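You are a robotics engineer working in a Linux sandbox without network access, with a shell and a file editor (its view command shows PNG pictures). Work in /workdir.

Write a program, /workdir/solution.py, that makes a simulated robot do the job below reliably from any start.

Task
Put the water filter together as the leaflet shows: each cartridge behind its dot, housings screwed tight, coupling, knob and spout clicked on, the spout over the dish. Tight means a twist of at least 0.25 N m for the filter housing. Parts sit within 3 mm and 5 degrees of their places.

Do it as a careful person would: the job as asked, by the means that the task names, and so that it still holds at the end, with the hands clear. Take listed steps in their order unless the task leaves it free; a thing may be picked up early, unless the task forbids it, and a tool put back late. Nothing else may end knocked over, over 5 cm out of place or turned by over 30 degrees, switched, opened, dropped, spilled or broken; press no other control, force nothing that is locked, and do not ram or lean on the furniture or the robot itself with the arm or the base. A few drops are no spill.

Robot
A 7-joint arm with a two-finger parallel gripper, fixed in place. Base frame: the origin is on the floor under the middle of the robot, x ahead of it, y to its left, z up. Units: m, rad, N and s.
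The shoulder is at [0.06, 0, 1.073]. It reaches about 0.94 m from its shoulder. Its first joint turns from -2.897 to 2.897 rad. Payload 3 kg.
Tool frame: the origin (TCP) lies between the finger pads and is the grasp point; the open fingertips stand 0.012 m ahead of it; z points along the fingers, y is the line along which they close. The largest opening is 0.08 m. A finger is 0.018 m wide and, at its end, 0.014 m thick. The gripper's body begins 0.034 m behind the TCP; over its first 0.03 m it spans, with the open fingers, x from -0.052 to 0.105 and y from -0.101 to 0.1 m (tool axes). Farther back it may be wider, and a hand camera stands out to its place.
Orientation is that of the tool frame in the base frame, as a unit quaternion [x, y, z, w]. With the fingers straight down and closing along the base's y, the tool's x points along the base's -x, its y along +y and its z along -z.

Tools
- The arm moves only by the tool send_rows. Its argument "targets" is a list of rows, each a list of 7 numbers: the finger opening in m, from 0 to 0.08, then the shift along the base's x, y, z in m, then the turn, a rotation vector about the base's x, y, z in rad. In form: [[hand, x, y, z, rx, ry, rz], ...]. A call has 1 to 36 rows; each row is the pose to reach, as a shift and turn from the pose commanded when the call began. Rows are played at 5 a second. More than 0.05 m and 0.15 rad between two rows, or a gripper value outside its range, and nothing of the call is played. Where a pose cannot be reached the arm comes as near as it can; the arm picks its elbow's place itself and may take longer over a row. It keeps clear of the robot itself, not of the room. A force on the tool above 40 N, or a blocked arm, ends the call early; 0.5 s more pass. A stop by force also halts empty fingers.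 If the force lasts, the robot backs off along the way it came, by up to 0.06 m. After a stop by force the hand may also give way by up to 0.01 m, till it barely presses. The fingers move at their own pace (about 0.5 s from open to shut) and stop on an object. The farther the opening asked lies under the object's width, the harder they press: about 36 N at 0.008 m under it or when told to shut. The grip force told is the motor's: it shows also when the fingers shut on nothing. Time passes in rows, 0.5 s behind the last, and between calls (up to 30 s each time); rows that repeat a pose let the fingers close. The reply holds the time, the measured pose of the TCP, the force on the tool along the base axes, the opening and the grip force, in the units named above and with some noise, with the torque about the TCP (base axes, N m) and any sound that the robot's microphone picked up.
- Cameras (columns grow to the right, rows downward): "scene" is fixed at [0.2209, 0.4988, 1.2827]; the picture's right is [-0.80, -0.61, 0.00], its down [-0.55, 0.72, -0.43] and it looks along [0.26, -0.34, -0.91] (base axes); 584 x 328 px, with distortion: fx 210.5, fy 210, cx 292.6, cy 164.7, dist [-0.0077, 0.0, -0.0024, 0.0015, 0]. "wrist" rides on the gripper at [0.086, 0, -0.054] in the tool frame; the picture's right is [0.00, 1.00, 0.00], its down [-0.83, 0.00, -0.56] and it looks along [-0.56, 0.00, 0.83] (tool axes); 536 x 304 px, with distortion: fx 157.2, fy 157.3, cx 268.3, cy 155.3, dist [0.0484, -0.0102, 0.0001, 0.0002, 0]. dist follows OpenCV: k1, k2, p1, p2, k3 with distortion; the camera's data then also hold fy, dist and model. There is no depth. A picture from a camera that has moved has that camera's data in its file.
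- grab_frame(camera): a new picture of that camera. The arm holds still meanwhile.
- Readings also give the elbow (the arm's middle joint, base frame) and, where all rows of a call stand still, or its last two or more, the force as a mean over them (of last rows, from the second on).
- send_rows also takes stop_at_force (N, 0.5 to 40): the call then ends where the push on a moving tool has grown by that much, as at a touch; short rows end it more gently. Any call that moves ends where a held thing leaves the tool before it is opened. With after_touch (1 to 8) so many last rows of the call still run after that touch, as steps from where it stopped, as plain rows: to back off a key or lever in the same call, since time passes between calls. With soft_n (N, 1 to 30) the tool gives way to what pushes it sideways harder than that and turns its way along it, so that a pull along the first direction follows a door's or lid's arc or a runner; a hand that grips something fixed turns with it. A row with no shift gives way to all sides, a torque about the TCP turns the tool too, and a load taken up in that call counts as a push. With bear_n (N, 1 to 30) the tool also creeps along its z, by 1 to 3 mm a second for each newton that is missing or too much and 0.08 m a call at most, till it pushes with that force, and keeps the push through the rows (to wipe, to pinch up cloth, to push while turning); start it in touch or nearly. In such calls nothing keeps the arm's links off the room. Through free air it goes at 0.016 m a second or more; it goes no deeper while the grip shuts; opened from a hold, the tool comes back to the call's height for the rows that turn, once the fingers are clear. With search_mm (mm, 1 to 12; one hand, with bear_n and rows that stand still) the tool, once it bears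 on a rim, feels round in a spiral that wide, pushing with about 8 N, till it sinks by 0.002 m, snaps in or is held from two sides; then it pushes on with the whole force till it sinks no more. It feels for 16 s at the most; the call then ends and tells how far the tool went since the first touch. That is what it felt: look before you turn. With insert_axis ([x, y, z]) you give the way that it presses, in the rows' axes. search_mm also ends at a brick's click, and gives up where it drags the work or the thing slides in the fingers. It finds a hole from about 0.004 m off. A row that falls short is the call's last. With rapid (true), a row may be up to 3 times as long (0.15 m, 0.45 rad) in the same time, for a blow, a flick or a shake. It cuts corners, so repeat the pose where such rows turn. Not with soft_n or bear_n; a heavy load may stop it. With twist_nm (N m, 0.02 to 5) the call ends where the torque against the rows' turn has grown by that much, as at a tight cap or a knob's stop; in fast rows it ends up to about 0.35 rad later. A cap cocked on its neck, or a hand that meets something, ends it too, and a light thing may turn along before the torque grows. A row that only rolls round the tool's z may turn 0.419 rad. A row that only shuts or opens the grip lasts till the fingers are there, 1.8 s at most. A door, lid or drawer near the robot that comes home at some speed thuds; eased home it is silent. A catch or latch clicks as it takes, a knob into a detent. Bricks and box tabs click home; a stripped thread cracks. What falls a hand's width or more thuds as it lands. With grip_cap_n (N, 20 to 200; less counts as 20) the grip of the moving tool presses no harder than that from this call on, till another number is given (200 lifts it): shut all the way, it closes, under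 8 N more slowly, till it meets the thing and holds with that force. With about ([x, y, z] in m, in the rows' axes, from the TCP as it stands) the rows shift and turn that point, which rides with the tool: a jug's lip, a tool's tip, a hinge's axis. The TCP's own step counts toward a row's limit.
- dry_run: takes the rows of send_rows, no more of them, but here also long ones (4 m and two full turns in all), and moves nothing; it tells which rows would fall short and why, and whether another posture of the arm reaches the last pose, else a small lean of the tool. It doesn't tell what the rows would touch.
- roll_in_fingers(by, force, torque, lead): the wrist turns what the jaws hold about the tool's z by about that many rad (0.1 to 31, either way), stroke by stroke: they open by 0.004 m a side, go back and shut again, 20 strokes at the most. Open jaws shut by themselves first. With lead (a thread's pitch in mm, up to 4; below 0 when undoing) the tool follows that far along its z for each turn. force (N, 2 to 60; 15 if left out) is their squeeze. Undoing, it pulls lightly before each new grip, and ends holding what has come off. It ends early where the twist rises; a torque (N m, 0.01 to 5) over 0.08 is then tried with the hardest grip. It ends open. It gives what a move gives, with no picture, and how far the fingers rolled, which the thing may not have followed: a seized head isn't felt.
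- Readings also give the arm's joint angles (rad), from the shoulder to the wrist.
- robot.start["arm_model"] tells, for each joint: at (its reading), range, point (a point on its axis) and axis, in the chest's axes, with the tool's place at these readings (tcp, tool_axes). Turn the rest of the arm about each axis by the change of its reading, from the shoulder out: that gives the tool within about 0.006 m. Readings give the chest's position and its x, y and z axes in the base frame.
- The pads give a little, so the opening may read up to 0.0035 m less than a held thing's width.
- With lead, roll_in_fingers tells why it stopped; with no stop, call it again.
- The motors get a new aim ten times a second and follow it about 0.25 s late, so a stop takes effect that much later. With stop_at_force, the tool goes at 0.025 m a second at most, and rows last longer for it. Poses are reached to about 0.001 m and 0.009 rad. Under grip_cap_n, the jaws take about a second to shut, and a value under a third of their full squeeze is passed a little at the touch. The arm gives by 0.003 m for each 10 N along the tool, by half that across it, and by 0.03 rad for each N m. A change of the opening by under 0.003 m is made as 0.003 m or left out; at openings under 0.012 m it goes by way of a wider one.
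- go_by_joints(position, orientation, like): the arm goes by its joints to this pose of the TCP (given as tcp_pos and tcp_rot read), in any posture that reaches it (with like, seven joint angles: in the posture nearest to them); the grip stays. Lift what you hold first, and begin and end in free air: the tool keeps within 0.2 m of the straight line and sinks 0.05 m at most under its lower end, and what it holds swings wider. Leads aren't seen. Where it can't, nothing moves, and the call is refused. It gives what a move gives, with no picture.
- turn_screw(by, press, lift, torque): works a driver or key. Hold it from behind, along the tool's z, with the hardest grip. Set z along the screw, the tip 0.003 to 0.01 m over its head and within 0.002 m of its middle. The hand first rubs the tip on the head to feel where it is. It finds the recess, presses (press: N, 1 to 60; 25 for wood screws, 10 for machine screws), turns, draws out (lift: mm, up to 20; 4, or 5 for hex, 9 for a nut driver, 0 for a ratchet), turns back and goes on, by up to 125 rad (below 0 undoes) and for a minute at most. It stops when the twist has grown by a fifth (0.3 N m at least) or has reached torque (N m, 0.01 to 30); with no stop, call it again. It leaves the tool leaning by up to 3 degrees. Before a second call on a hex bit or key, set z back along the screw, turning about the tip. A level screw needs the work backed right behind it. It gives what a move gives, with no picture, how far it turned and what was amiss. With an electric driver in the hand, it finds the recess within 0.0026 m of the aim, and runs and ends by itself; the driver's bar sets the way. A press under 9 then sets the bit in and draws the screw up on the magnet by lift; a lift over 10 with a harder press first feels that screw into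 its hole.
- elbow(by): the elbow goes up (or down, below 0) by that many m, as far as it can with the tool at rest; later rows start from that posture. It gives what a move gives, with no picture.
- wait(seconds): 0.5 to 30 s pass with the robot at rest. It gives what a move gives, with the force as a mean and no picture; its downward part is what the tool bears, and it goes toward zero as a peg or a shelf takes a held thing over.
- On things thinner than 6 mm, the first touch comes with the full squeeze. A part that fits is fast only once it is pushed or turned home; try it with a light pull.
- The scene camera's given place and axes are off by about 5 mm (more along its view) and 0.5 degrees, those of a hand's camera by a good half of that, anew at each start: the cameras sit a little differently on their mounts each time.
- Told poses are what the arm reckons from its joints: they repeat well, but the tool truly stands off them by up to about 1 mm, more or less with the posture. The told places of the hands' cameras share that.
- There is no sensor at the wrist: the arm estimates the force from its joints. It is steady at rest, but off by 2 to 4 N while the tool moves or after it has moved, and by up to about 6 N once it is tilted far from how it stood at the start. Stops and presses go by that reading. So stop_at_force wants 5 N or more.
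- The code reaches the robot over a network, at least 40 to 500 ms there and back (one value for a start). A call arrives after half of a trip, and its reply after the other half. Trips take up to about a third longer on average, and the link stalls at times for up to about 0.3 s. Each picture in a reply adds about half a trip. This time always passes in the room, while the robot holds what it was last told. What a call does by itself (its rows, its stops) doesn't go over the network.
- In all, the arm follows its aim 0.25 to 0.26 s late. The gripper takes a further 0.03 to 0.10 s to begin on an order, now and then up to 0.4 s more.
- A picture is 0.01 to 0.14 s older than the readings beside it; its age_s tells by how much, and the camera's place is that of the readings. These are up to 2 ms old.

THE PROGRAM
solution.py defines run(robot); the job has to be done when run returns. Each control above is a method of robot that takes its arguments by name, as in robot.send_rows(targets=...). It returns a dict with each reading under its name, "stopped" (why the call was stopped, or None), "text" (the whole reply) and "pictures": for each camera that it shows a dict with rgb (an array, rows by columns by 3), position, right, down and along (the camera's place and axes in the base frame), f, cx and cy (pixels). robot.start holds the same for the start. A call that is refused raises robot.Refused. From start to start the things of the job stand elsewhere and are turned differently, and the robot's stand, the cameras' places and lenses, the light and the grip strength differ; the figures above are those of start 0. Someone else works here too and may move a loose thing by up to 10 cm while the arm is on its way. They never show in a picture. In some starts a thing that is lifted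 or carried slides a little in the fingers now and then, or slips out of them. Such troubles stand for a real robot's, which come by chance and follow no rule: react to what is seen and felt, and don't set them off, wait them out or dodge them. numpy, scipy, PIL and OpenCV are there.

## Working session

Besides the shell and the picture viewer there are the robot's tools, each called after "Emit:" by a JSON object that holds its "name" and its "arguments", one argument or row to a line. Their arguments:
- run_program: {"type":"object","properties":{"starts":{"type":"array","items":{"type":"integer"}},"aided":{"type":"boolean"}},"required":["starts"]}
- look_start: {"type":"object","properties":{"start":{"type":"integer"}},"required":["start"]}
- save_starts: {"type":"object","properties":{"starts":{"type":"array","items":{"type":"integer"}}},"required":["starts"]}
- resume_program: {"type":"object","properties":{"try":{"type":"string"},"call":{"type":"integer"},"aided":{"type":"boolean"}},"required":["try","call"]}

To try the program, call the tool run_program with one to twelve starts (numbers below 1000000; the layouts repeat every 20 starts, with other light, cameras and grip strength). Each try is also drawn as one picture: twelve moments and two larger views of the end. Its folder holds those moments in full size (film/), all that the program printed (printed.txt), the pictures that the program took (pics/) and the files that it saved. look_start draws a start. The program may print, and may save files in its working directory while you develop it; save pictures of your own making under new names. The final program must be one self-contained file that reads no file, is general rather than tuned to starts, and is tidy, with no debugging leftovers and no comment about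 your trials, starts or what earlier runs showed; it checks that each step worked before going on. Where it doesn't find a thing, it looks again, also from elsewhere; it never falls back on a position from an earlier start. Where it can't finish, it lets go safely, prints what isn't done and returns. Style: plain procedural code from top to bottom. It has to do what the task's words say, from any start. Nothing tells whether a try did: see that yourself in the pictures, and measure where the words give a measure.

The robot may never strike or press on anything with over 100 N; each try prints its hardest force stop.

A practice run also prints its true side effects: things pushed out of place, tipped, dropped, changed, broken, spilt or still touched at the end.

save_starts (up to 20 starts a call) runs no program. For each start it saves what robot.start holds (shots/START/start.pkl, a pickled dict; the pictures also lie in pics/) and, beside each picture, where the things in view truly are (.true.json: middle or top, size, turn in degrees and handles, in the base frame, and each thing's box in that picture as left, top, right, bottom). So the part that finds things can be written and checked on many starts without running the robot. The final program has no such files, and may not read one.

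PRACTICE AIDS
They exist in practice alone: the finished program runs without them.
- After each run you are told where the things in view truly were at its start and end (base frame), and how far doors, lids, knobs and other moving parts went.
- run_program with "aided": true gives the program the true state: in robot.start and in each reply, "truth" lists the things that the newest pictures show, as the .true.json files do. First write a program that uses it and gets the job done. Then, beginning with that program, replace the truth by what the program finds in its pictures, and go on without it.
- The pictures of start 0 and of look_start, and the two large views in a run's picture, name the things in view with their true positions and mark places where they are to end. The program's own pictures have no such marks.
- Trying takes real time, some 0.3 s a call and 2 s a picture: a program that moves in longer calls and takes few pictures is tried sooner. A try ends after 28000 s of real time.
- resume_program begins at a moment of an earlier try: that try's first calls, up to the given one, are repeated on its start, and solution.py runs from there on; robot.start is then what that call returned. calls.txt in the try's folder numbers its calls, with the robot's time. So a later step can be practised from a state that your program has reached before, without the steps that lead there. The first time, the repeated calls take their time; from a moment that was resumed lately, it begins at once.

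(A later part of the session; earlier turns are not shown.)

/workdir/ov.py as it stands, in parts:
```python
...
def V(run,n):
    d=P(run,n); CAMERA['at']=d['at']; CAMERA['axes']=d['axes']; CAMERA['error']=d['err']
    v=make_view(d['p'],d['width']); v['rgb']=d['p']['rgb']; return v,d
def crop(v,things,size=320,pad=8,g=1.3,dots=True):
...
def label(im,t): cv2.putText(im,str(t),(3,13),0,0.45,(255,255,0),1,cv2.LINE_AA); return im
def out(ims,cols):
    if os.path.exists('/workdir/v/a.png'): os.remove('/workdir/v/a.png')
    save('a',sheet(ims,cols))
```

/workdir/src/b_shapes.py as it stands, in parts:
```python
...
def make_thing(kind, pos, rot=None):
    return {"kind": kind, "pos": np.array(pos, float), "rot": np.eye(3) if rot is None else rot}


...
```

```bash
cd /workdir; cat src/d_move.py; cat src/z_dev.py; cat consts.py exp2.py
```

```text
# ---------------------------------------------------------------- moving

HAND = {}
OVER_ALL = TABLE + 0.195


class Trouble(Exception):
    """A step didn't go as it should."""


def note(reply):
    HAND.update(pos=np.array(reply["tcp_pos"]), rot=Rotation.from_quat(reply["tcp_rot"]).as_matrix(),
                q=np.array(reply["joint angles"]), width=reply["width"], force=np.array(reply["wrist_force"]),
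                torque=np.array(reply["torque"]), text=reply["text"], stopped=reply["stopped"])
    return reply["stopped"]


def play(robot, steps, **options):
    """Send rows of shift and turn with the present opening; returns why the call was stopped, if it was."""
    return note(robot.send_rows(targets=[[HAND["opening"], *map(float, step)] for step in steps], **options))


def glide(robot, shift, spin=(0, 0, 0), pace=0.03, rest=1, **options):
    """Go straight by shift and spin, at pace (m for each row)."""
    step = np.r_[shift, spin]
    count = int(min(36 - rest, max(1, math.ceil(max(np.linalg.norm(shift) / pace, np.linalg.norm(spin) / 0.13)))))
    return play(robot, [step * min(1.0, (i + 1) / count) for i in range(count + rest)], **options)


def move(robot, pos, rot=None, **options):
    spin = np.zeros(3) if rot is None else turn_of(rot @ HAND["rot"].T)
    return glide(robot, pos - HAND["pos"], spin, **options)


def set_fingers(robot, opening, **options):
    HAND["opening"] = float(np.clip(opening, 0.0, 0.08))
    return play(robot, np.zeros((3, 6)), **options)


def look(robot):
    return make_view(robot.grab_frame(camera="wrist")["pictures"]["wrist"], HAND["width"])


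def others_than(*names):
    return [thing for name, thing in WORLD.items() if name not in names]


def cloud_without(*names):
    return np.vstack([cloud_of(thing) for thing in others_than(*names)] + [np.zeros((0, 4))])


def load_box(held):
    """The box, in the tool's axes, round a held thing."""
    if held is None:
        return np.zeros((0, 2, 3))
    balls = cloud_of(held)
    return np.array([[(balls[:, :3] - balls[:, 3:]).min(0), (balls[:, :3] + balls[:, 3:]).max(0)]])


def hand_cost(pos, rot, cloud, opening, load):
    near = cloud[np.linalg.norm(cloud[:, :2] - pos[:, :2].mean(0), axis=1) < 0.2 + np.ptp(pos[:, :2], axis=0).max()]
    return (gap_cost(hand_room(pos, rot, near, HAND_BOXES))
            + gap_cost(hand_room(pos, rot, near, np.vstack([finger_boxes(opening), load])) + 0.013))


def plan_visit(goals, rots, dislike, rise, opening, cloud, held=None):
    """Choose among goal poses, and the way to it: down from above, in from the side and down by rise."""
    load = load_box(held)
    top = OVER_ALL + max([0.012] + list(load[:, 1, 2]))
    hovers = goals + rise * UP
    cost = dislike + np.maximum(hand_cost(goals, rots, cloud, opening, load[:0]), hand_cost(hovers, rots, cloud, opening, load[:0]))
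    chosen = np.argsort(cost)[:30]
    q, index = postures(goals[chosen], rots[chosen])
    if not len(q):
        raise Trouble("the place is out of reach")
    index = chosen[index]
    total = cost[index] + posture_cost(q, cloud)
    keep = []
    for i in np.argsort(total):
        if len(keep) < 24 and all(index[i] != index[k] or np.abs(q[i] - q[k]).max() > 0.3 for k in keep):
            keep.append(i)
    q, index, total = q[keep], index[keep], total[keep]
    best = None
    for offset in np.vstack([np.zeros((1, 3))] + [circle(radius, 8) for radius in (0.035, 0.08, 0.13)]):
        extra = 8 * np.linalg.norm(offset) + 0.2 * offset.any()
        live = np.flatnonzero(total + extra < (best["cost"] if best else np.inf))
        if not len(live):
            break
        poses, back = np.unique(index[live], return_inverse=True)
        sides = hovers[poses] + offset
        tops = np.c_[sides[:, :2], np.maximum(sides[:, 2], top)]
        legs = [np.linspace(goals[poses], hovers[poses], 2 + int(rise / 0.04))[1:],
                np.linspace(hovers[poses], sides, 1 + math.ceil(np.linalg.norm(offset) / 0.025))[1:],
                np.linspace(sides, tops, 8)[1:]]
        joints, worst, along = q[live], np.zeros(len(live)), np.zeros(len(poses))
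        for leg, stations in enumerate(legs):
            for station in stations:
                joints, good = solve_joints(joints, station[back], rots[poses][back], 4)
                worst = np.maximum(worst, posture_cost(joints, cloud) + 100 * ~good)
                if leg:
                    along = np.maximum(along, hand_cost(station, rots[poses], cloud, opening, load))
        sums = total[live] + worst + along[back] + extra
        k = sums.argmin()
        if best is None or sums[k] < best["cost"]:
            i = index[live[k]]
            best = {"cost": sums[k], "choice": i, "goal": goals[i], "rot": rots[i], "hover": hovers[i], "offset": offset,
                    "top": tops[back[k]], "joints": joints[k], "final": q[live[k]]}
    return best


def swing_cost(first, last, cloud, held):
    """How near to anything the arm comes when its joints go straight from one posture to the other."""
    q = np.linspace(first, last, 24)
    _, _, tcp, tool = chain(q)
    room, own = arm_room(q, cloud)
    hand = hand_room(tcp, tool, cloud, np.vstack([HAND_BOXES, finger_boxes(0.08), load_box(held)]))
    sag = min(tcp[0, 2], tcp[-1, 2]) - tcp[:, 2].min()
    stray = segment_distance(tcp[None], tcp[:1], tcp[-1:] + 1e-6).max()
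    return (gap_cost(np.minimum(room, hand) - 0.008).max() + gap_cost(own).max()
            + 20 * (sag > 0.04) + 20 * (stray > 0.17) + 10 * max(0.0, 0.7 + tool[:, 2, 2].max()))


def swing(robot, pos, rot, joints):
    quat = Rotation.from_matrix(rot).as_quat()
    return note(robot.go_by_joints(position=pos.tolist(), orientation=quat.tolist(), like=joints.tolist()))


def travel(robot, pos, rot, joints, cloud, held=None):
    """Go through the free air above the things, by way of a point farther from them if need be."""
    routes = [(swing_cost(HAND["q"], joints, cloud, held), None)]
    if routes[0][0] > 0.5:
        between = (HAND["q"] + joints) / 2
        _, _, tcp, tool = chain(between[None])
        bearing = math.atan2(*(tcp[0] - ARM["point"][0])[[1, 0]])
        level = tool_down(math.atan2(-tool[0, 0, 1], tool[0, 1, 1]))
        height = max(pos[2], HAND["pos"][2])
        vias = np.array([ARM["point"][0] * [1, 1, 0] + radius * heading(bearing + aside) + (height + lift) * UP
                         for radius in (0.3, 0.38, 0.46) for lift in (0.02, 0.08, 0.16) for aside in (0, -0.3, 0.3)])
        q, good = solve_joints(np.tile(between, (len(vias), 1)), vias, np.tile(level, (len(vias), 1, 1)), 20)
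        for via, posture in zip(vias[good], q[good]):
            cost = max(swing_cost(HAND["q"], posture, cloud, held), swing_cost(posture, joints, cloud, held))
            routes.append((cost + 0.3 + 0.1 * np.abs(posture - between).sum(), (via, level, posture)))
    cost, via = min(routes, key=lambda route: route[0])
    debug("travel", round(cost, 2), via is not None)
    return (via is not None and swing(robot, *via)) or swing(robot, pos, rot, joints)


def arrive(robot, plan, cloud, held=None):
    stopped = travel(robot, plan["top"], plan["rot"], plan["joints"], cloud, held)
    if not stopped and plan["offset"].any():
        stopped = move(robot, plan["hover"] + plan["offset"], plan["rot"], pace=0.02, rest=0)
    return stopped or move(robot, plan["hover"], plan["rot"], pace=0.02, rest=2)


def depart(robot, plan):
    lift = np.array([*HAND["pos"][:2], max(plan["hover"][2], HAND["pos"][2])])
    stopped = move(robot, lift, pace=0.01, rest=0)
    if not stopped and plan["offset"].any():
        stopped = move(robot, lift + plan["offset"], pace=0.02, rest=0)
    return stopped or move(robot, np.array([*HAND["pos"][:2], max(plan["top"][2], HAND["pos"][2])]), rest=0)


import pickle, time
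DEV = {"n": 0, "truth": None, "t0": time.time()}
def fmt(x):
    if isinstance(x, np.ndarray): return str(np.round(x, 4).tolist())
    if isinstance(x, (float, np.floating)): return "%.4g" % x
    return str(x)
def debug(*a): print("   ", *[fmt(x) for x in a])
KNOWN = ("clock", "tcp_", "wrist_force", "torque", "width", "gripper_force", "joint", "elbow", "chest")
class Spy:
    def __init__(s, robot): s.r = robot; s.start = robot.start; s.Refused = robot.Refused; s.calls = 0; DEV["truth"] = robot.start.get("truth")
    def __getattr__(s, name):
        def call(**kw):
            r = getattr(s.r, name)(**kw); s.calls += 1
            if r.get("truth"): DEV["truth"] = r["truth"]
            if name == "grab_frame":
                p = dict(r["pictures"][kw["camera"]]); p["rgb"] = cv2.imencode(".png", p["rgb"])[1]
                pickle.dump(dict(p=p, width=HAND.get("width"), world=WORLD, err=CAMERA["error"], held=HAND.get("held"), truth=r.get("truth"), at=CAMERA["at"], axes=CAMERA["axes"]), open("p%04d.pkl" % s.calls, "wb"))
                print("#%d look" % s.calls)
            elif "tcp_pos" in r:
                extra = " | ".join(l for l in r["text"].split("\n") if not l.startswith(KNOWN))
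                print("#%d %s %s t%.0f p%s F%s T%s w%s q%s %s" % (s.calls, name[:5], {k: v for k, v in kw.items() if k not in ("targets", "position", "orientation", "like")} or "", r["clock"], r["tcp_pos"], r["wrist_force"], r["torque"], r["width"], np.round(r["joint angles"], 1).tolist() if name != "send_rows" else "", extra))
                if DEV.get("strict") and "passed its limit" in r["text"]: raise SystemExit("hard stop")
            return r
        return call
NAMES = {"water filter base": "base", "housing seal": "seal", "sediment cartridge": "sediment", "carbon cartridge": "carbon", "ceramic cartridge": "ceramic", "cartridge cap": "cap", "drip dish": "dish", "drip grille": "grille", "filter housing": "housing", "inlet coupling": "coupling"}
def world_from_truth(T):
    n = {}
    for t in T:
        k = NAMES.get(t["name"])
        if not k: continue
        pos = np.array([*t["centre"][:2], t["foot_top_z"][0]]); rot = np.eye(3)
        if k == "base":
            rot = turn(UP * math.radians(t["yaw"] + 90)); pos = pos + rot @ [0.0325, 0.015, 0]
        if k == "dish":
            R = turn(UP * math.radians(t["yaw"]))
            WORLD["small tray"] = make_thing("tray", pos + R @ [0.015, -0.06, -0.004], R)
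            WORLD["knob"] = make_thing("knob", pos + R @ [0.0785, -0.135, 0])
            WORLD["spout"] = make_thing("spout", pos + R @ [0.119, -0.06, 0.001], R @ turn([0, -0.055, 0]))
        if k in ("seal", "cap", "housing"):
            n[k] = n.get(k, 0) + 1; WORLD["%s %d" % (k, n[k])] = make_thing(k, pos)
        else: WORLD[k] = make_thing(k, pos, rot)

CAM_AT=[0.0864465803793962, 0.0006070080585485647, -0.05318580902764796]
CAM_AXES=[[-8.000593273345802e-07, -0.8283604004714964, -0.5601723512485902], [1.000001084949109, -0.00024133685497359348, 0.00022601079610237335], [-0.00020024975583234222, -0.5601723651584614, 0.8283616214044118]]
TRUTH0=[{'name': 'water filter base', 'centre': [0.464, 0.142, 0.744], 'foot_top_z': [0.72, 0.768], 'yaw': -86.0}, {'name': 'housing seal', 'centre': [0.297, 0.552, 0.734], 'foot_top_z': [0.732, 0.736], 'yaw': -2.0}, {'name': 'sediment cartridge', 'centre': [0.371, 0.384, 0.775], 'foot_top_z': [0.724, 0.826], 'yaw': -2.0}, {'name': 'cartridge cap', 'centre': [0.318, -0.104, 0.733], 'foot_top_z': [0.724, 0.742], 'yaw': -5.0}, {'name': 'housing seal', 'centre': [0.294, 0.467, 0.734], 'foot_top_z': [0.732, 0.736], 'yaw': -2.0}, {'name': 'carbon cartridge', 'centre': [0.376, 0.544, 0.775], 'foot_top_z': [0.724, 0.826], 'yaw': -2.0}, {'name': 'cartridge cap', 'centre': [0.312, -0.174, 0.733], 'foot_top_z': [0.724, 0.742], 'yaw': -5.0}, {'name': 'housing seal', 'centre': [0.291, 0.382, 0.734], 'foot_top_z': [0.732, 0.736], 'yaw': -2.0}, {'name': 'ceramic cartridge', 'centre': [0.374, 0.464, 0.775], 'foot_top_z': [0.724, 0.826], 'yaw': -2.0}, {'name': 'cartridge cap', 'centre': [0.306, -0.243, 0.733], 'foot_top_z': [0.724, 0.742], 'yaw': -5.0}, {'name': 'drip dish', 'centre': [0.392, -0.12, 0.733], 'foot_top_z': [0.724, 0.742], 'yaw': -5.0},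 {'name': 'drip grille', 'centre': [0.382, -0.24, 0.736], 'foot_top_z': [0.732, 0.74], 'yaw': -5.0}, {'name': 'filter housing', 'centre': [0.457, 0.546, 0.79], 'foot_top_z': [0.724, 0.857], 'yaw': -2.0}, {'name': 'filter housing', 'centre': [0.453, 0.461, 0.79], 'foot_top_z': [0.724, 0.857], 'yaw': -2.0}, {'name': 'filter housing', 'centre': [0.45, 0.376, 0.79], 'foot_top_z': [0.724, 0.857], 'yaw': -2.0}, {'name': 'inlet coupling', 'centre': [0.471, -0.112, 0.738], 'foot_top_z': [0.724, 0.752], 'yaw': -5.0}]

GRIP = {"dish": (20, 56), "grille": (14, 48), "knob": (17, 31), "coupling": (17, 20), "seal": (10, 4), "cap": (15, 28),
        "sediment": (73, 36), "carbon": (73, 36), "ceramic": (73, 36), "housing": (128, 35)}
YAWS = np.arange(24) * math.pi / 12
def tr(*names):
    debug("truth", [(t["name"][-7:], t["centre"], t["yaw"], t["tilt"]) for t in DEV["truth"] if any(n in t["name"] for n in names) and (np.hypot(*(np.array(t["centre"]) - HAND["pos"])[:2]) < 0.06 or "base" in t["name"])])
def pick(robot, name, yaws=YAWS, close=0.0, leans=(0,)):
    print("== pick", name)
    thing = WORLD[name]; h, w = np.array(GRIP[thing["kind"]]) * MM; op = min(0.08, w + 0.018)
    cloud = cloud_without(name)
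    rots = np.array([tool_down(y, l) for l in leans for y in yaws]); dis = np.repeat(np.abs(leans) * 2, len(yaws)); yaws = np.tile(yaws, len(leans)); off = h * UP + (0.0245 * rots[:, :, 1] if thing["kind"] == "seal" else 0 * rots[:, 1]); goals = thing["pos"] + off
    rise = max(0.03, cloud_of(thing)[:, 2].max() + 0.022 - goals[0, 2])
    plan = plan_visit(goals, rots, dis, rise, op, cloud); debug('lean', dis[plan['choice']] / 2); off = off[plan["choice"]]
    debug("plan", plan["cost"], np.degrees(yaws[plan["choice"]]), plan["offset"], plan["final"], plan["joints"])
    HAND["opening"] = op; set_fingers(robot, op)
    arrive(robot, plan, cloud); debug("q", HAND["q"])
    v = look(robot); t, sh = locate([v], thing, others_than(name)); debug("found", (t["pos"] - thing["pos"]) * 1e3, sh)
    move(robot, t["pos"] + off + 0.01 * UP, plan["rot"], pace=0.01, rest=1)
    move(robot, t["pos"] + off, plan["rot"], pace=0.004, rest=2, stop_at_force=8)
    set_fingers(robot, close)
    v = look(robot)
    held = make_thing(thing["kind"], (t["pos"] - HAND["pos"]) @ HAND["rot"], HAND["rot"].T); HAND["held"] = held
    del WORLD[name]
    depart(robot, dict(plan, top=plan["top"] + UP * (h - 0.012)))
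    return held
def bring(robot, held, local, above):
    base = WORLD["base"]; target = place_in(base, local); cloud = cloud_without()
    lean = math.asin(-held['rot'][0, 2]); debug('lean', lean); rots = np.array([tool_down(y + yaw_of(base), lean) for y in YAWS]); debug('up', (rots[0] @ held['rot'])[:, 2]); goals = target - rots @ held["pos"]
    plan = plan_visit(goals, rots, 0.3 * wrap(YAWS) ** 2, above, HAND["width"] + 0.008, cloud, held)
    debug("plan", plan["cost"], np.degrees(YAWS[plan["choice"]]), plan["offset"], plan["final"], plan["joints"])
    arrive(robot, plan, cloud, held)
    for i in range(3):
        v = look(robot)
        t = make_thing(held["kind"], v["tcp"] + v["tool"] @ held["pos"], v["tool"] @ held["rot"])
        b, sh = locate([v], base, others_than("base") + [t], 0.004); debug("base", (b["pos"] - base["pos"]) * 1e3, np.degrees(yaw_of(b)), sh); WORLD["base"] = base = b
        t2, sh = fit_thing([v], t, others_than(), STANDING); debug("held", (t2["pos"] - t["pos"]) @ v["tool"] * 1e3, sh)
        d = (place_in(base, local) - t2["pos"]); debug("miss", d * 1e3); tr(held["kind"], "base")
        if np.linalg.norm(d[:2]) < 0.0004: break
        glide(robot, d * [1, 1, 0], rest=2)
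    return plan, d[2]
def drop(robot, name, held, local, plan, more=0.03):
    look(robot)
    set_fingers(robot, HAND["width"] + more); HAND["held"] = None
    WORLD[name] = make_thing(held["kind"], place_in(WORLD["base"], local))
    glide(robot, UP * 0.02, pace=0.01); v = look(robot); tr(held["kind"], "base")
    t, sh = fit_thing([v], WORLD[name], others_than(name), np.eye(6)[:, :3] * 0.01); debug("placed", (t["pos"] - WORLD[name]["pos"]) * 1e3, sh)
    depart(robot, plan)
def fitin(robot, name, local, above, push=0, **kw):
    held = pick(robot, name, **kw); print("== place", name)
    plan, dz = bring(robot, held, local, above); z0 = HAND["pos"][2] + dz; debug("expect z", z0)
    glide(robot, UP * (dz - 0.003), pace=0.003, rest=2, stop_at_force=8); debug("left", (HAND["pos"][2] - z0) * 1e3)
    if push:
        for i in range(3):
            play(robot, np.zeros((8, 6)), bear_n=push * (i + 1) / 3); debug("left", (HAND["pos"][2] - z0) * 1e3)
        glide(robot, UP * push * 0.0003, rest=2); debug("left", (HAND["pos"][2] - z0) * 1e3)
    drop(robot, name, held, local, plan)
def setup(robot):
    robot = Spy(robot); learn_arm(robot.start); note(robot.start); HAND["opening"] = robot.start["width"]
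    CAMERA["at"] = np.array(CAM_AT); CAMERA["axes"] = np.array(CAM_AXES)
    world_from_truth(TRUTH0)
    CAMERA["error"] = np.r_[np.array([-1.1, -1.8, 5.7]) * MM, np.radians([-0.29, 0.29, 0.09])]
    b = WORLD["base"]; b["pos"] = np.array([0.4963, 0.1588, 0.72]); b["rot"] = turn(UP * math.radians(3.65))
    for n, l in (("dish", SEAT), ("knob", STEM), ("coupling", NIPPLE), ("grille", SEAT + 0.014 * UP)): WORLD[n]["pos"] = place_in(b, l)
    return robot
```

```bash
cd /workdir; cat tools.py dv.py ov.py pv.py lg.sh hx.py fit0.py; ls runs; ls runs/020_start0; ls shots/0 shots/0/pics
```

```text
import pickle, json, numpy as np, cv2, glob
def load(s): return pickle.load(open(f'/workdir/shots/{s}/start.pkl','rb'))
def truth(s):
    out=[]
    for c in ('scene','wrist'):
        for t in json.load(open(f'/workdir/shots/{s}/pics/000_{c}.true.json'))['things']:
            if not any(o['name']==t['name'] and o['centre']==t['centre'] for o in out): out.append(t)
    return out
def up(img,k): return cv2.resize(img,None,fx=k,fy=k,interpolation=cv2.INTER_CUBIC)
def sheet(imgs,cols):
    h=max(i.shape[0] for i in imgs); w=max(i.shape[1] for i in imgs)
    rows=(len(imgs)+cols-1)//cols
    o=np.zeros((rows*h,cols*w,3),np.uint8)
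    for k,i in enumerate(imgs):
        if i.ndim==2: i=np.dstack([i]*3)
        o[k//cols*h:k//cols*h+i.shape[0],k%cols*w:k%cols*w+i.shape[1]]=i
    return o
def save(n,rgb): cv2.imwrite('/workdir/v/'+n+'.png',rgb[...,::-1])
def K(p): return np.array([[p['f'],0,p['cx']],[0,p.get('fy',p['f']),p['cy']],[0,0,1.]])
def Rc(p): return np.array([p['right'],p['down'],p['along']],float)
def ray(p,uv):
    n=cv2.undistortPoints(np.array(uv,float).reshape(-1,1,2),K(p),np.array(p['dist'],float)).reshape(-1,2)
    return np.c_[n,np.ones(len(n))]@Rc(p)
def hit(p,uv,z):
    d=ray(p,uv); o=np.array(p['position'])
    return o+d*((z-o[2])/d[:,2])[:,None]
def proj(p,X):
    c=(np.asarray(X,float).reshape(-1,3)-p['position'])@Rc(p).T
    x=c[:,0]/c[:,2]; y=c[:,1]/c[:,2]; r=x*x+y*y; k1,k2,p1,p2,k3=p['dist']
    g=1+r*(k1+r*(k2+r*k3))
    return np.c_[(x*g+2*p1*x*y+p2*(r+2*x*x))*p['f']+p['cx'],(y*g+p1*(r+2*y*y)+2*p2*x*y)*p.get('fy',p['f'])+p['cy']]
def tri(obs):
    A=np.zeros((3,3)); b=np.zeros(3)
    for p,uv in obs:
        d=ray(p,[uv])[0]; d/=np.linalg.norm(d); M=np.eye(3)-np.outer(d,d); A+=M; b+=M@p['position']
    return np.linalg.solve(A,b)
def rect(p,o,ex,ey,w,h):
    u,v=np.meshgrid(np.arange(w),np.arange(h))
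    X=np.array(o)+u[...,None]*np.array(ex)+v[...,None]*np.array(ey)
    m=proj(p,X.reshape(-1,3)).reshape(h,w,2).astype(np.float32)
    return cv2.remap(p['rgb'],m[...,0],m[...,1],cv2.INTER_CUBIC)
def pics(run): return [pickle.load(open(f,'rb')) for f in sorted(glob.glob(f'/workdir/runs/{run}*/s*.pkl'))]
def frame(x,y,deg):
    a=np.radians(deg); return np.array([x,y,0.]),np.array([np.cos(a),np.sin(a),0]),np.array([-np.sin(a),np.cos(a),0])
def grid(img,x0,y0,dx,dy,step,lab):
    img=np.ascontiguousarray(img); h,w=img.shape[:2]; o=img.copy()
    for v in np.arange(-400,1100,step):
        c=(v-x0)/dx; r=(v-y0)/dy
        if 0<=c<w:
            cv2.line(o,(int(round(c)),0),(int(round(c)),h),(255,255,0),1)
            if v%lab==0: cv2.putText(img,str(v),(int(c)+2,10),0,0.35,(255,255,255));cv2.putText(o,str(v),(int(c)+2,10),0,0.35,(255,255,255))
        if 0<=r<h:
            cv2.line(o,(0,int(round(r))),(w,int(round(r))),(255,255,0),1)
            if v%lab==0: cv2.putText(img,str(v),(2,int(r)-2),0,0.35,(255,255,255));cv2.putText(o,str(v),(2,int(r)-2),0,0.35,(255,255,255))
    return cv2.addWeighted(img,0.8,o,0.2,0)
def gain(img,g): return np.clip(img*g,0,255).astype(np.uint8)
def topv(p,F,z,X1,X0,Y1,Y0,res=0.25,g=1.4):
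    o,ex,ey=F; w=int((Y1-Y0)/res); h=int((X1-X0)/res)
    return grid(gain(rect(p,o+ex*X1/1e3+ey*Y1/1e3+[0,0,z],-ey*res/1e3,-ex*res/1e3,w,h),g),Y1,X1,-res,-res,10,20)
def sidev(p,F,Y,X0,X1,Z1,Z0,res=0.25,g=1.4):
    o,ex,ey=F; w=int((X1-X0)/res); h=int((Z1-Z0)/res)
    return grid(gain(rect(p,o+ex*X1/1e3+ey*Y/1e3+[0,0,Z1/1e3],-ex*res/1e3,np.array([0,0,-res/1e3]),w,h),g),X1,Z1,-res,-res,10,20)
from tools import *
import tools
for f in ('a_arm','b_shapes','c_vision'): exec(open(f'/workdir/src/{f}.py').read())
def overlay(view,things,k=3,g=1.3,pad=12,rgb=None,full=False):
    im=gain(up(view['image'] if rgb is None else rgb,k),g); allp=[]
    for t in things:
        pts,px,nn=seen_edges(aim_view(view),t,[o for o in things if o is not t]); allp.append(px)
        for u in px: cv2.circle(im,(int(round((u[0]+.5)*k-.5)),int(round((u[1]+.5)*k-.5))),0 if k<3 else 1,(0,255,0),-1)
    uv=np.vstack(allp)
    if len(uv) and not full:
        lo=np.maximum((uv.min(0)-pad)*k,0).astype(int); hi=((uv.max(0)+pad)*k).astype(int); im=im[lo[1]:hi[1],lo[0]:hi[0]]
    return np.ascontiguousarray(im[::-1,::-1])
from dv import *
from pv import P
import os
def V(run,n):
    d=P(run,n); CAMERA['at']=d['at']; CAMERA['axes']=d['axes']; CAMERA['error']=d['err']
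    v=make_view(d['p'],d['width']); v['rgb']=d['p']['rgb']; return v,d
def crop(v,things,size=320,pad=8,g=1.3,dots=True):
    allp=[seen_edges(aim_view(v),t,[o for o in things if o is not t])[1] for t in things]
    uv=allp[0] if len(allp[0]) else np.array([[0,0],[535,303.]])
    c=(uv.min(0)+uv.max(0))/2; h=np.ptp(uv,axis=0).max()/2+pad; k=size/(2*h)
    M=np.array([[-k,0,size/2+k*c[0]],[0,-k,size/2+k*c[1]]])
    im=gain(cv2.warpAffine(v.get('rgb',v['image']),M,(size,size),flags=cv2.INTER_CUBIC),g)
    if dots:
        for u in np.vstack(allp): cv2.circle(im,tuple(np.round((M[:,:2]@u+M[:,2])*16).astype(int).tolist()),14,(0,255,0),-1,cv2.LINE_AA,4)
    return im
def label(im,t): cv2.putText(im,str(t),(3,13),0,0.45,(255,255,0),1,cv2.LINE_AA); return im
def out(ims,cols):
    if os.path.exists('/workdir/v/a.png'): os.remove('/workdir/v/a.png')
    save('a',sheet(ims,cols))
from tools import *
import sys
def P(run,n):
    d=pickle.load(open(glob.glob(f'/workdir/runs/{run}*/p{n:04d}.pkl')[0],'rb')); d['p']['rgb']=cv2.imdecode(d['p']['rgb'],1); return d
def show(run,ns,k=1.2,cols=2,g=1.3,crop=None,name='a'):
    ims=[]
    for n in ns:
        im=P(run,n)['p']['rgb'][::-1,::-1]
        if crop: im=im[crop[1]:crop[3],crop[0]:crop[2]]
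        im=gain(up(np.ascontiguousarray(im),k),g); cv2.putText(im,str(n),(4,16),0,0.6,(255,255,0),2); ims.append(im)
    save(name,sheet(ims,cols))
if __name__=='__main__':
    import os
    if os.path.exists('/workdir/v/a.png'): os.remove('/workdir/v/a.png')
    run=sys.argv[1]; ns=[int(x) for x in sys.argv[2].split(',')]
    kw=eval('dict(%s)'%(sys.argv[3] if len(sys.argv)>3 else ''))
    show(run,ns,**kw)
#!/bin/bash
# usage: lg.sh run from to
f=$(ls -d runs/$1*)/printed.txt
sed -n "${2:-1},${3:-9999}p" $f | sed -E 's/ \| stops so far[^|]*//; s/ q stops so far.*//; s/ q mean force: \[[^]]*\]//; s/ T\[[^]]*\]//; s/send_ //; s/the commanded pose is now the measured one//; s/\(the readings are from after the stop\)//' | grep -v ' look$' | cut -c1-${W:-210}
import numpy as np, pickle, cv2
S={"n":0}
def mk(robot,names):
    def rows(o,d=(0,0,0),n=3,rest=2,pic=True,spin=(0,0,0),**k):
        v=np.r_[d,spin]
        r=robot.send_rows(targets=[[o,*map(float,v*min(1,(i+1)/n))] for i in range(n+rest)],**k)
        return rep(r,(o,d,k),pic)
    def rep(r,what,pic=True):
        S["n"]+=1; t=[]
        if pic:
            g=robot.grab_frame(camera="wrist"); p=dict(g["pictures"]["wrist"]); p["rgb"]=cv2.imencode(".png",p["rgb"])[1]
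            pickle.dump(dict(p=p,truth=g.get("truth"),width=r["width"]),open("p%04d.pkl"%S["n"],"wb"))
            t=[(a["name"][-6:],a["centre"],a["size"] if "seal" in a["name"] else "",a["yaw"],a["tilt"]) for a in g.get("truth",[]) if any(x in a["name"] for x in names) and np.hypot(*(np.array(a["centre"])-r["tcp_pos"])[:2])<(0.3 if "base" in a["name"] else 0.05)]
        extra=" | ".join(l[:230] for l in r["text"].split("\n") if not l.startswith(("clock","tcp_","wrist_force","torque","width","gripper_force","joint","elbow","chest","mean force","stops so far")))
        print(S["n"],what,"t%.0f"%r["clock"],r["tcp_pos"],r["wrist_force"],"T",r["torque"][2],"w",r["width"],r["gripper_force"],t,extra)
        return r
    return rows,rep
from tools import *
from scipy.spatial.transform import Rotation as Rot
from scipy.optimize import least_squares
from scipy.ndimage import map_coordinates
def mount(p,m):
    q=dict(p); R=Rc(p); u,_,vt=np.linalg.svd(R); R=u@vt
    q['position']=np.array(p['position'])+np.array(m[:3])/1e3@R
    R2=Rot.from_rotvec(np.radians(m[3:6])).as_matrix()@R
    q['right'],q['down'],q['along']=R2
    return q
def edges(solids,eye,n=48):
    P=[];T=[];I=[]
    for k,s in enumerate(solids):
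        if s[0]=='tube':
            _,x,y,z0,z1,ro,ri,use=s; a=np.arange(n)*2*np.pi/n; c=np.c_[np.cos(a),np.sin(a),0*a]; t=np.c_[-np.sin(a),np.cos(a),0*a]
            for ch,r,z in (('t',ro,z1),('i',ri,z1),('b',ro,z0),('f',ri,z0)):
                if ch in use: P.append([x,y,z]+r*c); T.append(t); I+= [k]*n
            if 's' in use:
                d=eye[:2]-[x,y]; L=np.hypot(*d); b=np.arctan2(d[1],d[0]); h=np.arccos(min(ro/L,1))
                for sg in (1,-1):
                    zz=np.linspace(z0+1.5,z1-1.5,10); P.append(np.c_[0*zz+x+ro*np.cos(b+sg*h),0*zz+y+ro*np.sin(b+sg*h),zz]); T.append(np.tile([0,0,1.],(10,1))); I+=[k]*10
        elif s[0]=='line':
            a,b=np.array(s[1],float),np.array(s[2],float); u=np.linspace(0,1,s[3])[:,None]; P.append(a+(b-a)*u); T.append(np.tile((b-a)/np.linalg.norm(b-a),(s[3],1))); I+=[k]*s[3]
        elif s[0]=='dot':
            _,x,y,z,r=s; a=np.arange(16)*2*np.pi/16; P.append([x,y,z]+r*np.c_[0*a,np.cos(a),np.sin(a)]); T.append(np.c_[0*a,-np.sin(a),np.cos(a)]); I+=[k]*16
    return np.vstack(P),np.vstack(T),np.array(I)
def hidden(solids,eye,P):
    d=eye-P; d/=np.linalg.norm(d,axis=1)[:,None]
    t=np.r_[np.arange(0.8,30,0.6),np.arange(30,200,2.)]
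    Q=P[:,None]+d[:,None]*t[None,:,None]; h=np.zeros(len(P),bool)
    for s in solids:
        if s[0]=='tube':
            _,x,y,z0,z1,ro,ri,use=s; r=np.hypot(Q[...,0]-x,Q[...,1]-y)
            h|=((r<ro-0.3)&(r>(ri+0.3 if ri else -1))&(Q[...,2]>z0)&(Q[...,2]<z1-0.2)).any(1)
        elif s[0]=='box':
            h|=((Q>np.array(s[1])+0.5)&(Q<np.array(s[2])-0.5)).all(2).any(1)
    return h
def pose(x): return Rot.from_euler('z',x[2],degrees=True).as_matrix(),np.array([x[0],x[1],720.])
def fingermask(p):
    m=np.zeros(p['rgb'].shape[:2],np.uint8)
    for sg in (1,-1): cv2.fillPoly(m,[np.array([(268+sg*x,y) for x,y in ((55,198),(100,198),(200,304),(70,304),(55,255))])],1)
    return m
def match(p,uv,nn,rng):
    img=p.setdefault('sm',cv2.GaussianBlur(p['rgb'].astype(np.float32),(0,0),0.6))
    s=np.arange(-rng-0.5,rng+0.51,0.25); g=(uv[:,None]+nn[:,None]*s[None,:,None]).astype(np.float32)
    tt=np.c_[-nn[:,1],nn[:,0]][:,None].astype(np.float32)
    v=sum(cv2.remap(img,*(g+k*tt).transpose(2,0,1),cv2.INTER_CUBIC) for k in (-1,0,1))/3
    v=np.log(v+15); d=np.linalg.norm(v[:,4:]-v[:,:-4],axis=2); s=s[2:-2]
    pk=(d[:,1:-1]>=d[:,:-2])&(d[:,1:-1]>d[:,2:]); sc=d[:,1:-1]*pk*np.exp(-(s[1:-1]/rng)**2); k=sc.argmax(1)+1; i=np.arange(len(k))
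    a,b,c=d[i,k-1],d[i,k],d[i,k+1]; off=s[k]+0.25*0.5*(a-c)/np.minimum(a-2*b+c,-1e-9)
    return off,np.where(sc.max(1)>0,b,0)
def fit(views,shape,prm,free,rngs=(4,3,2,2,1.5),thr=0.07):
    prm=dict(prm)
    def geo(prm,p):
        cam=mount(p,[prm['m%d'%i] for i in range(6)]); R,o=pose([prm['X'],prm['Y'],prm['A']]); eye=(cam['position']*1e3-o)@R; S=shape(prm)
        P,T,I=edges(S,eye); return cam,R,o,eye,S,P,T,I
    for rng in rngs:
        obs=[]
        for p in views:
            cam,R,o,eye,S,P,T,I=geo(prm,p); uv=proj(cam,(P@R.T+o)/1e3); t=proj(cam,((P+0.1*T)@R.T+o)/1e3)-uv; t/=np.linalg.norm(t,axis=1)[:,None]; nn=np.c_[-t[:,1],t[:,0]]
            ok=~hidden(S,eye,P)&(uv[:,0]>4)&(uv[:,0]<531)&(uv[:,1]>4)&(uv[:,1]<299)&(((P@R.T+o)/1e3-cam['position'])@cam['along']>0.03)
            ok[ok]&=fingermask(p)[uv[ok,1].astype(int),uv[ok,0].astype(int)]==0
            if ok.sum()<3: continue
            off,st=match(p,uv[ok],nn[ok],rng); idx=np.where(ok)[0][st>thr]; 
            obs.append((p,idx,nn[idx],(uv[idx]*nn[idx]).sum(1)+off[st>thr],np.minimum(st[st>thr]/0.25,1)))
        def res(x):
            q=dict(prm); q.update(zip(free,x)); out=[]
            for p,idx,nn,d,w in obs:
                cam,R,o,eye,S,P,T,I=geo(q,p); out.append(w*((proj(cam,(P[idx]@R.T+o)/1e3)*nn).sum(1)-d))
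            return np.concatenate(out+[0.05*(x-x0)])
        x0=np.array([prm[k] for k in free],float); r=least_squares(res,x0,loss='soft_l1',f_scale=0.3,diff_step=None,max_nfev=8)
        prm.update(zip(free,r.x))
    print('n',len(r.fun),'med',np.median(abs(r.fun)).round(3),{k:round(float(prm[k]),2) for k in free})
    return prm
def draw(p,shape,prm,k=3,g=1.4,crop=True):
    cam=mount(p,[prm['m%d'%i] for i in range(6)]); R,o=pose([prm['X'],prm['Y'],prm['A']]); eye=(cam['position']*1e3-o)@R; S=shape(prm)
    P,T,I=edges(S,eye); uv=proj(cam,(P@R.T+o)/1e3)[~hidden(S,eye,P)]; uv=uv[(abs(uv-[268,152])<[268,152]).all(1)]
    im=gain(up(p['rgb'],k),g)
    for u in uv: cv2.circle(im,(int(round((u[0]+.5)*k-.5)),int(round((u[1]+.5)*k-.5))),1,(0,255,0),-1)
    if crop:
        lo=np.maximum((uv.min(0)-10)*k,0).astype(int); hi=((uv.max(0)+10)*k).astype(int); im=im[lo[1]:hi[1],lo[0]:hi[0]]
    return np.ascontiguousarray(im[::-1,::-1])
def base(q):
    S=[('box',(-45,-160,0),(45,160,q['zt'])),('line',(q['xb'],-152,q['zb']),(q['xb'],152,q['zb']),40),('line',(-38,q['ye'],q['zb']),(38,q['ye'],q['zb']),12),('line',(-38,-q['ye'],q['zb']),(38,-q['ye'],q['zb']),12)]
    for k in (-1,0,1):
        S.append(('tube',q['nx'],q['ny']+k*q['sp'],q['zt'],q['zn'],q['ro'],q['ri'],'tibs'))
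        S.append(('tube',q['nx'],q['ny']+k*q['sp'],q['zh']-.01,q['zh'],q['rh'],0,'t'))
        S.append(('dot',q['xd'],q['ny']+k*q['sp'],q['zd'],q['rd']))
    S.append(('tube',q['sx'],q['sy'],q['zt'],q['zs'],q['sro'],q['sri'],'tis'))
    S.append(('tube',q['kx'],q['ky'],q['zt'],q['zk'],q['kr'],0,'s'))
    S.append(('tube',q['cx'],q['cy'],q['zt'],q['zc'],q['cr'],0,'s'))
    S.append(('tube',q['dx'],q['dy'],q['dz0'],q['dz1'],q['dro'],q['dri'],'ti'))
    return S
002_start1
003_start0
004_start0
005_start0
006_start0
007_start0
008_start0
009_start0
010_start0
011_start0
012_start0
013_start0
014_start0
015_start0
016_start0
017_start0
018_start0
019_start0
020_start0
calls.txt
film
film.png
p0004.pkl
p0007.pkl
p0010.pkl
p0013.pkl
p0018.pkl
p0020.pkl
p0022.pkl
p0024.pkl
pics
printed.txt
solution.py
shots/0:
pics
start.pkl

shots/0/pics:
000_scene.json
000_scene.png
000_scene.true.json
000_wrist.json
000_wrist.png
000_wrist.true.json
```

View /workdir/start0/pics/000_scene.png

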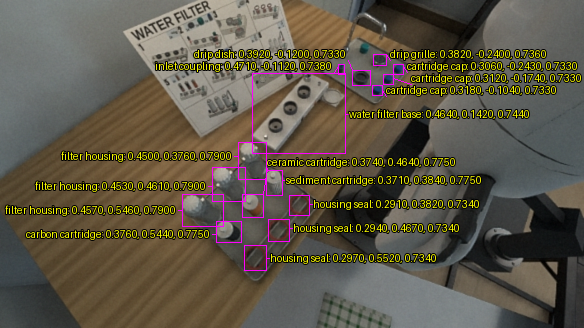

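```bash
cd /workdir; python pv.py 020 4,7,10,13,18,22,24 "k=1.1,cols=3"; W=260 ./lg.sh 020 | tail -40; tail -45 solution.py
```

```text
#12  t501 p[0.4787, -0.2015, 0.9401] F[-1.7, 0.3, -2.3] w0.0541
    plan 0.2885 (0, 0.055) [0.0, 0.0, 0.0] [-1.7904, 0.627, 1.2952, 2.4389, -0.9791, 0.7133, -2.7981] [-1.9814, 0.5968, 1.5428, 2.4424, -0.8422, 0.8189, -2.8798]
#14  t503 p[0.4787, -0.2015, 0.9401] F[-1.8, 0.2, -2.3] w0.0401
    travel 0.49 True
#15 go_by  t506 p[0.5146, -0.0715, 0.9599] F[-1.9, -1.1, -3.5] w0.0401 q[-1.1, -0.2, 1.0, 2.5, 0.2, 0.8, -3.0] stops so far: 2, the hardest at 58 N
#16 go_by  t509 p[0.4979, -0.1898, 0.9271] F[-1.6, 0.3, -2.8] w0.0401 q[-2.0, 0.6, 1.5, 2.4, -0.9, 0.8, -2.9] stops so far: 2, the hardest at 58 N
#17  t510 p[0.4968, -0.1886, 0.9198] F[-1.4, 1.3, -0.6] w0.0401
#19 {'stop_at_force': 8} t514 p[0.4974, -0.1894, 0.869] F[-1.5, 0.9, -2.7] w0.0401
    truth []
#21  t517 p[0.4973, -0.1895, 0.8691] F[-1.4, 1.2, -2.3] w0.0114
    truth []
#23 {'stop_at_force': 10} t520 p[0.4959, -0.1903, 0.8995] F[-0.9, -0.5, -2.8] w0.0118
    truth []
#25  t523 p[0.4956, -0.1896, 1.0496] F[-2.0, 1.1, -2.6] w0.0118
    plan 1.127e-06 [0.0, 0.0, 0.0] [0.0411, 0.0783, -0.0001, 2.5004, -0.0025, 0.5578, -3.1596] [0.0412, -0.2016, 0.0, 2.3683, -0.0016, 0.9699, -3.1606]
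    travel 20 False
Traceback (most recent call last):
  File "solution.py", line 806, in run
    arrive(robot, plan, cloud, held); look(robot); tr("spout")
    ~~~~~~^^^^^^^^^^^^^^^^^^^^^^^^^^
  File "solution.py", line 657, in arrive
    stopped = travel(robot, plan["top"], plan["rot"], plan["joints"], cloud, held)
  File "solution.py", line 653, in travel
    return (via is not None and swing(robot, *via)) or swing(robot, pos, rot, joints)
                                                       ~~~~~^^^^^^^^^^^^^^^^^^^^^^^^^
  File "solution.py", line 633, in swing
    return note(robot.go_by_joints(position=pos.tolist(), orientation=quat.tolist(), like=joints.tolist()))
                ~~~~~~~~~~~~~~~~~~^^^^^^^^^^^^^^^^^^^^^^^^^^^^^^^^^^^^^^^^^^^^^^^^^^^^^^^^^^^^^^^^^^^^^^^^
  File "solution.py", line 683, in call
    r = getattr(s.r, name)(**kw); s.calls += 1
Refused: it found no way there; nothing moved
    depart(robot, plan)
def fitin(robot, name, local, above, push=0, **kw):
    held = pick(robot, name, **kw); print("== place", name)
    plan, dz = bring(robot, held, local, above); z0 = HAND["pos"][2] + dz; debug("expect z", z0)
    glide(robot, UP * (dz - 0.003), pace=0.003, rest=2, stop_at_force=8); debug("left", (HAND["pos"][2] - z0) * 1e3)
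    if push:
        for i in range(3):
            play(robot, np.zeros((8, 6)), bear_n=push * (i + 1) / 3); debug("left", (HAND["pos"][2] - z0) * 1e3)
        glide(robot, UP * push * 0.0003, rest=2); debug("left", (HAND["pos"][2] - z0) * 1e3)
    drop(robot, name, held, local, plan)
def setup(robot):
    robot = Spy(robot); learn_arm(robot.start); note(robot.start); HAND["opening"] = robot.start["width"]
    CAMERA["at"] = np.array(CAM_AT); CAMERA["axes"] = np.array(CAM_AXES)
    world_from_truth(TRUTH0)
    CAMERA["error"] = np.r_[np.array([-1.1, -1.8, 5.7]) * MM, np.radians([-0.29, 0.29, 0.09])]
    b = WORLD["base"]; b["pos"] = np.array([0.4963, 0.1588, 0.72]); b["rot"] = turn(UP * math.radians(3.65))
    for n, l in (("dish", SEAT), ("knob", STEM), ("coupling", NIPPLE), ("grille", SEAT + 0.014 * UP)): WORLD[n]["pos"] = place_in(b, l)
    return robot
def near(kind, y): return min((n for n in WORLD if kind in n), key=lambda n: abs(WORLD[n]["pos"][1] - y))
def run(robot):
    robot = setup(robot); HAND["opening"] = 0.054; DEV["strict"] = 1
    b = WORLD["base"]
    WORLD[near("seal", 0.467)]["pos"] = place_in(b, NECKS[1]); WORLD["carbon"]["pos"] = place_in(b, NECKS[1]); WORLD[near("cap", -0.243)]["pos"] = place_in(b, NECKS[1] + 0.092 * UP)
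    WORLD[near("housing", 0.376)]["pos"] = place_in(b, NECKS[1] + 0.004 * UP)
    glide(robot, UP * 0.1)
    sp = WORLD["spout"]; y0 = yaw_of(sp); cloud = cloud_without()
    for dy, back, z in ((0, 0.06, 0.97), (1.57, 0.03, 0.94), (-1.57, 0.03, 0.94), (2.4, 0.02, 0.94)):
        pos = sp["pos"] - 0.04 * heading(y0) - back * heading(y0 + dy); pos[2] = z; rot = tool_down(y0 + dy, 0.25)
        q, i = postures(pos[None], rot[None]); q = q[posture_cost(q, cloud).argmin()]
        travel(robot, pos, rot, q, cloud); play(robot, np.zeros((2, 6))); look(robot)
    cands = [(d, l) for d in (0, 0.15, -0.15, 0.3, -0.3) for l in (0.055, 0.2, -0.1, -0.25)]
    rots = np.array([tool_down(y0 + math.pi + d, -l) for d, l in cands]); goal = place_in(sp, 0.145 * UP)
    cloud = cloud_without("spout")
    plan = plan_visit(np.tile(goal, (len(rots), 1)), rots, np.array([3 * abs(d) + 2 * abs(l - 0.055) for d, l in cands]), 0.05, 0.04, cloud)
    debug("plan", plan["cost"], cands[plan["choice"]], plan["offset"], plan["final"], plan["joints"])
    set_fingers(robot, 0.04); arrive(robot, plan, cloud); look(robot)
    move(robot, goal, plan["rot"], pace=0.005, rest=2, stop_at_force=8); look(robot); tr("spout")
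    set_fingers(robot, 0.0); look(robot); tr("spout")
    held = make_thing("spout", (sp["pos"] - HAND["pos"]) @ HAND["rot"], HAND["rot"].T @ sp["rot"]); HAND["held"] = held
    glide(robot, sp["rot"][:, 2] * 0.03, pace=0.004, rest=2, stop_at_force=10); look(robot); tr("spout")
    del WORLD["spout"]; glide(robot, UP * 0.15)
    rot = b["rot"] @ held["rot"].T; goal = place_in(b, SOCKET) - rot @ held["pos"]
    plan = plan_visit(goal[None], rot[None], np.zeros(1), 0.021, 0.02, cloud, held)
    debug("plan", plan["cost"], plan["offset"], plan["final"], plan["joints"])
    arrive(robot, plan, cloud, held); look(robot); tr("spout")
```

View /workdir/v/a.png

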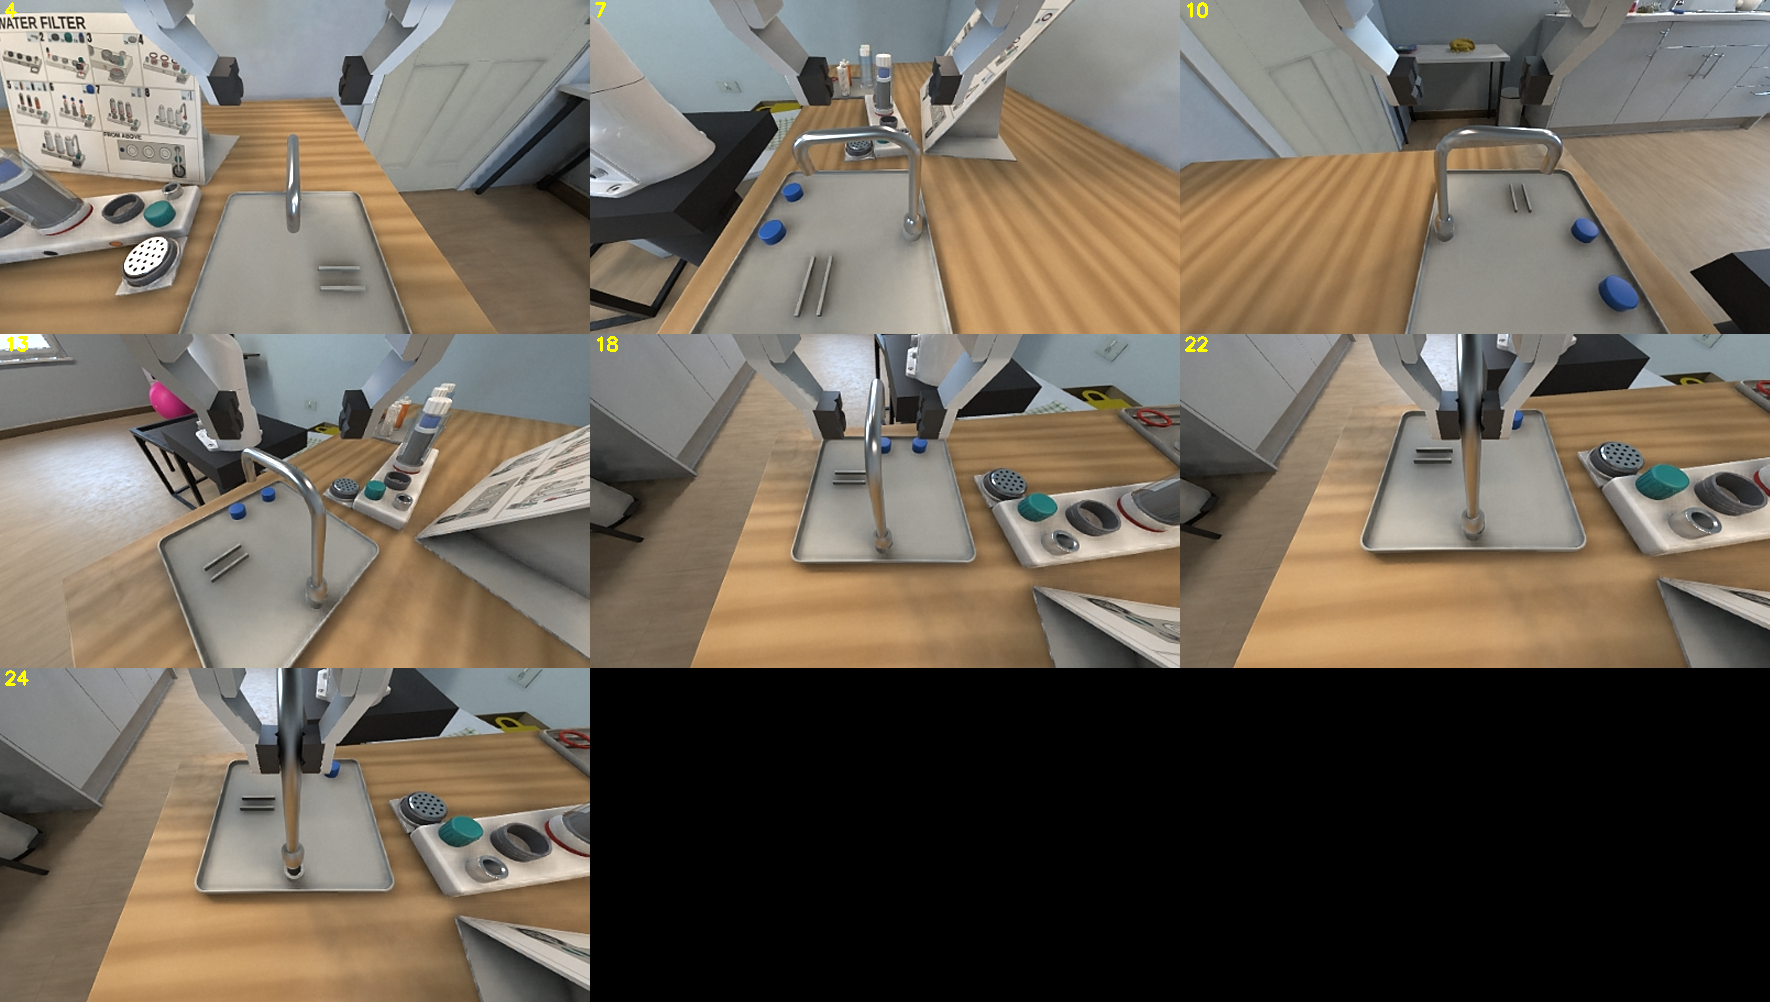

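```bash
cd /workdir; tail -12 runs/020_start0/calls.txt | cut -c1-200; python - <<'E'
from ov import *
ims=[]
for n in (4,7,10,13,18,22,24):
    v,d=V('020',n); sp=d['world'].get('spout')
    if sp is None: sp=make_thing('spout',v['tcp']+v['tool']@d['held']['pos'],v['tool']@d['held']['rot'])
    ims.append(label(crop(v,[sp],size=420),n))
out(ims,4)
E
```

```text
249 503.4 s send_rows
250 506.4 s go_by_joints
251 509.0 s go_by_joints
252 510.5 s send_rows
253 510.8 s grab_frame
254 514.5 s send_rows
255 514.9 s grab_frame
256 516.8 s send_rows
257 517.2 s grab_frame
258 520.4 s send_rows
259 520.7 s grab_frame
260 523.0 s send_rows
```

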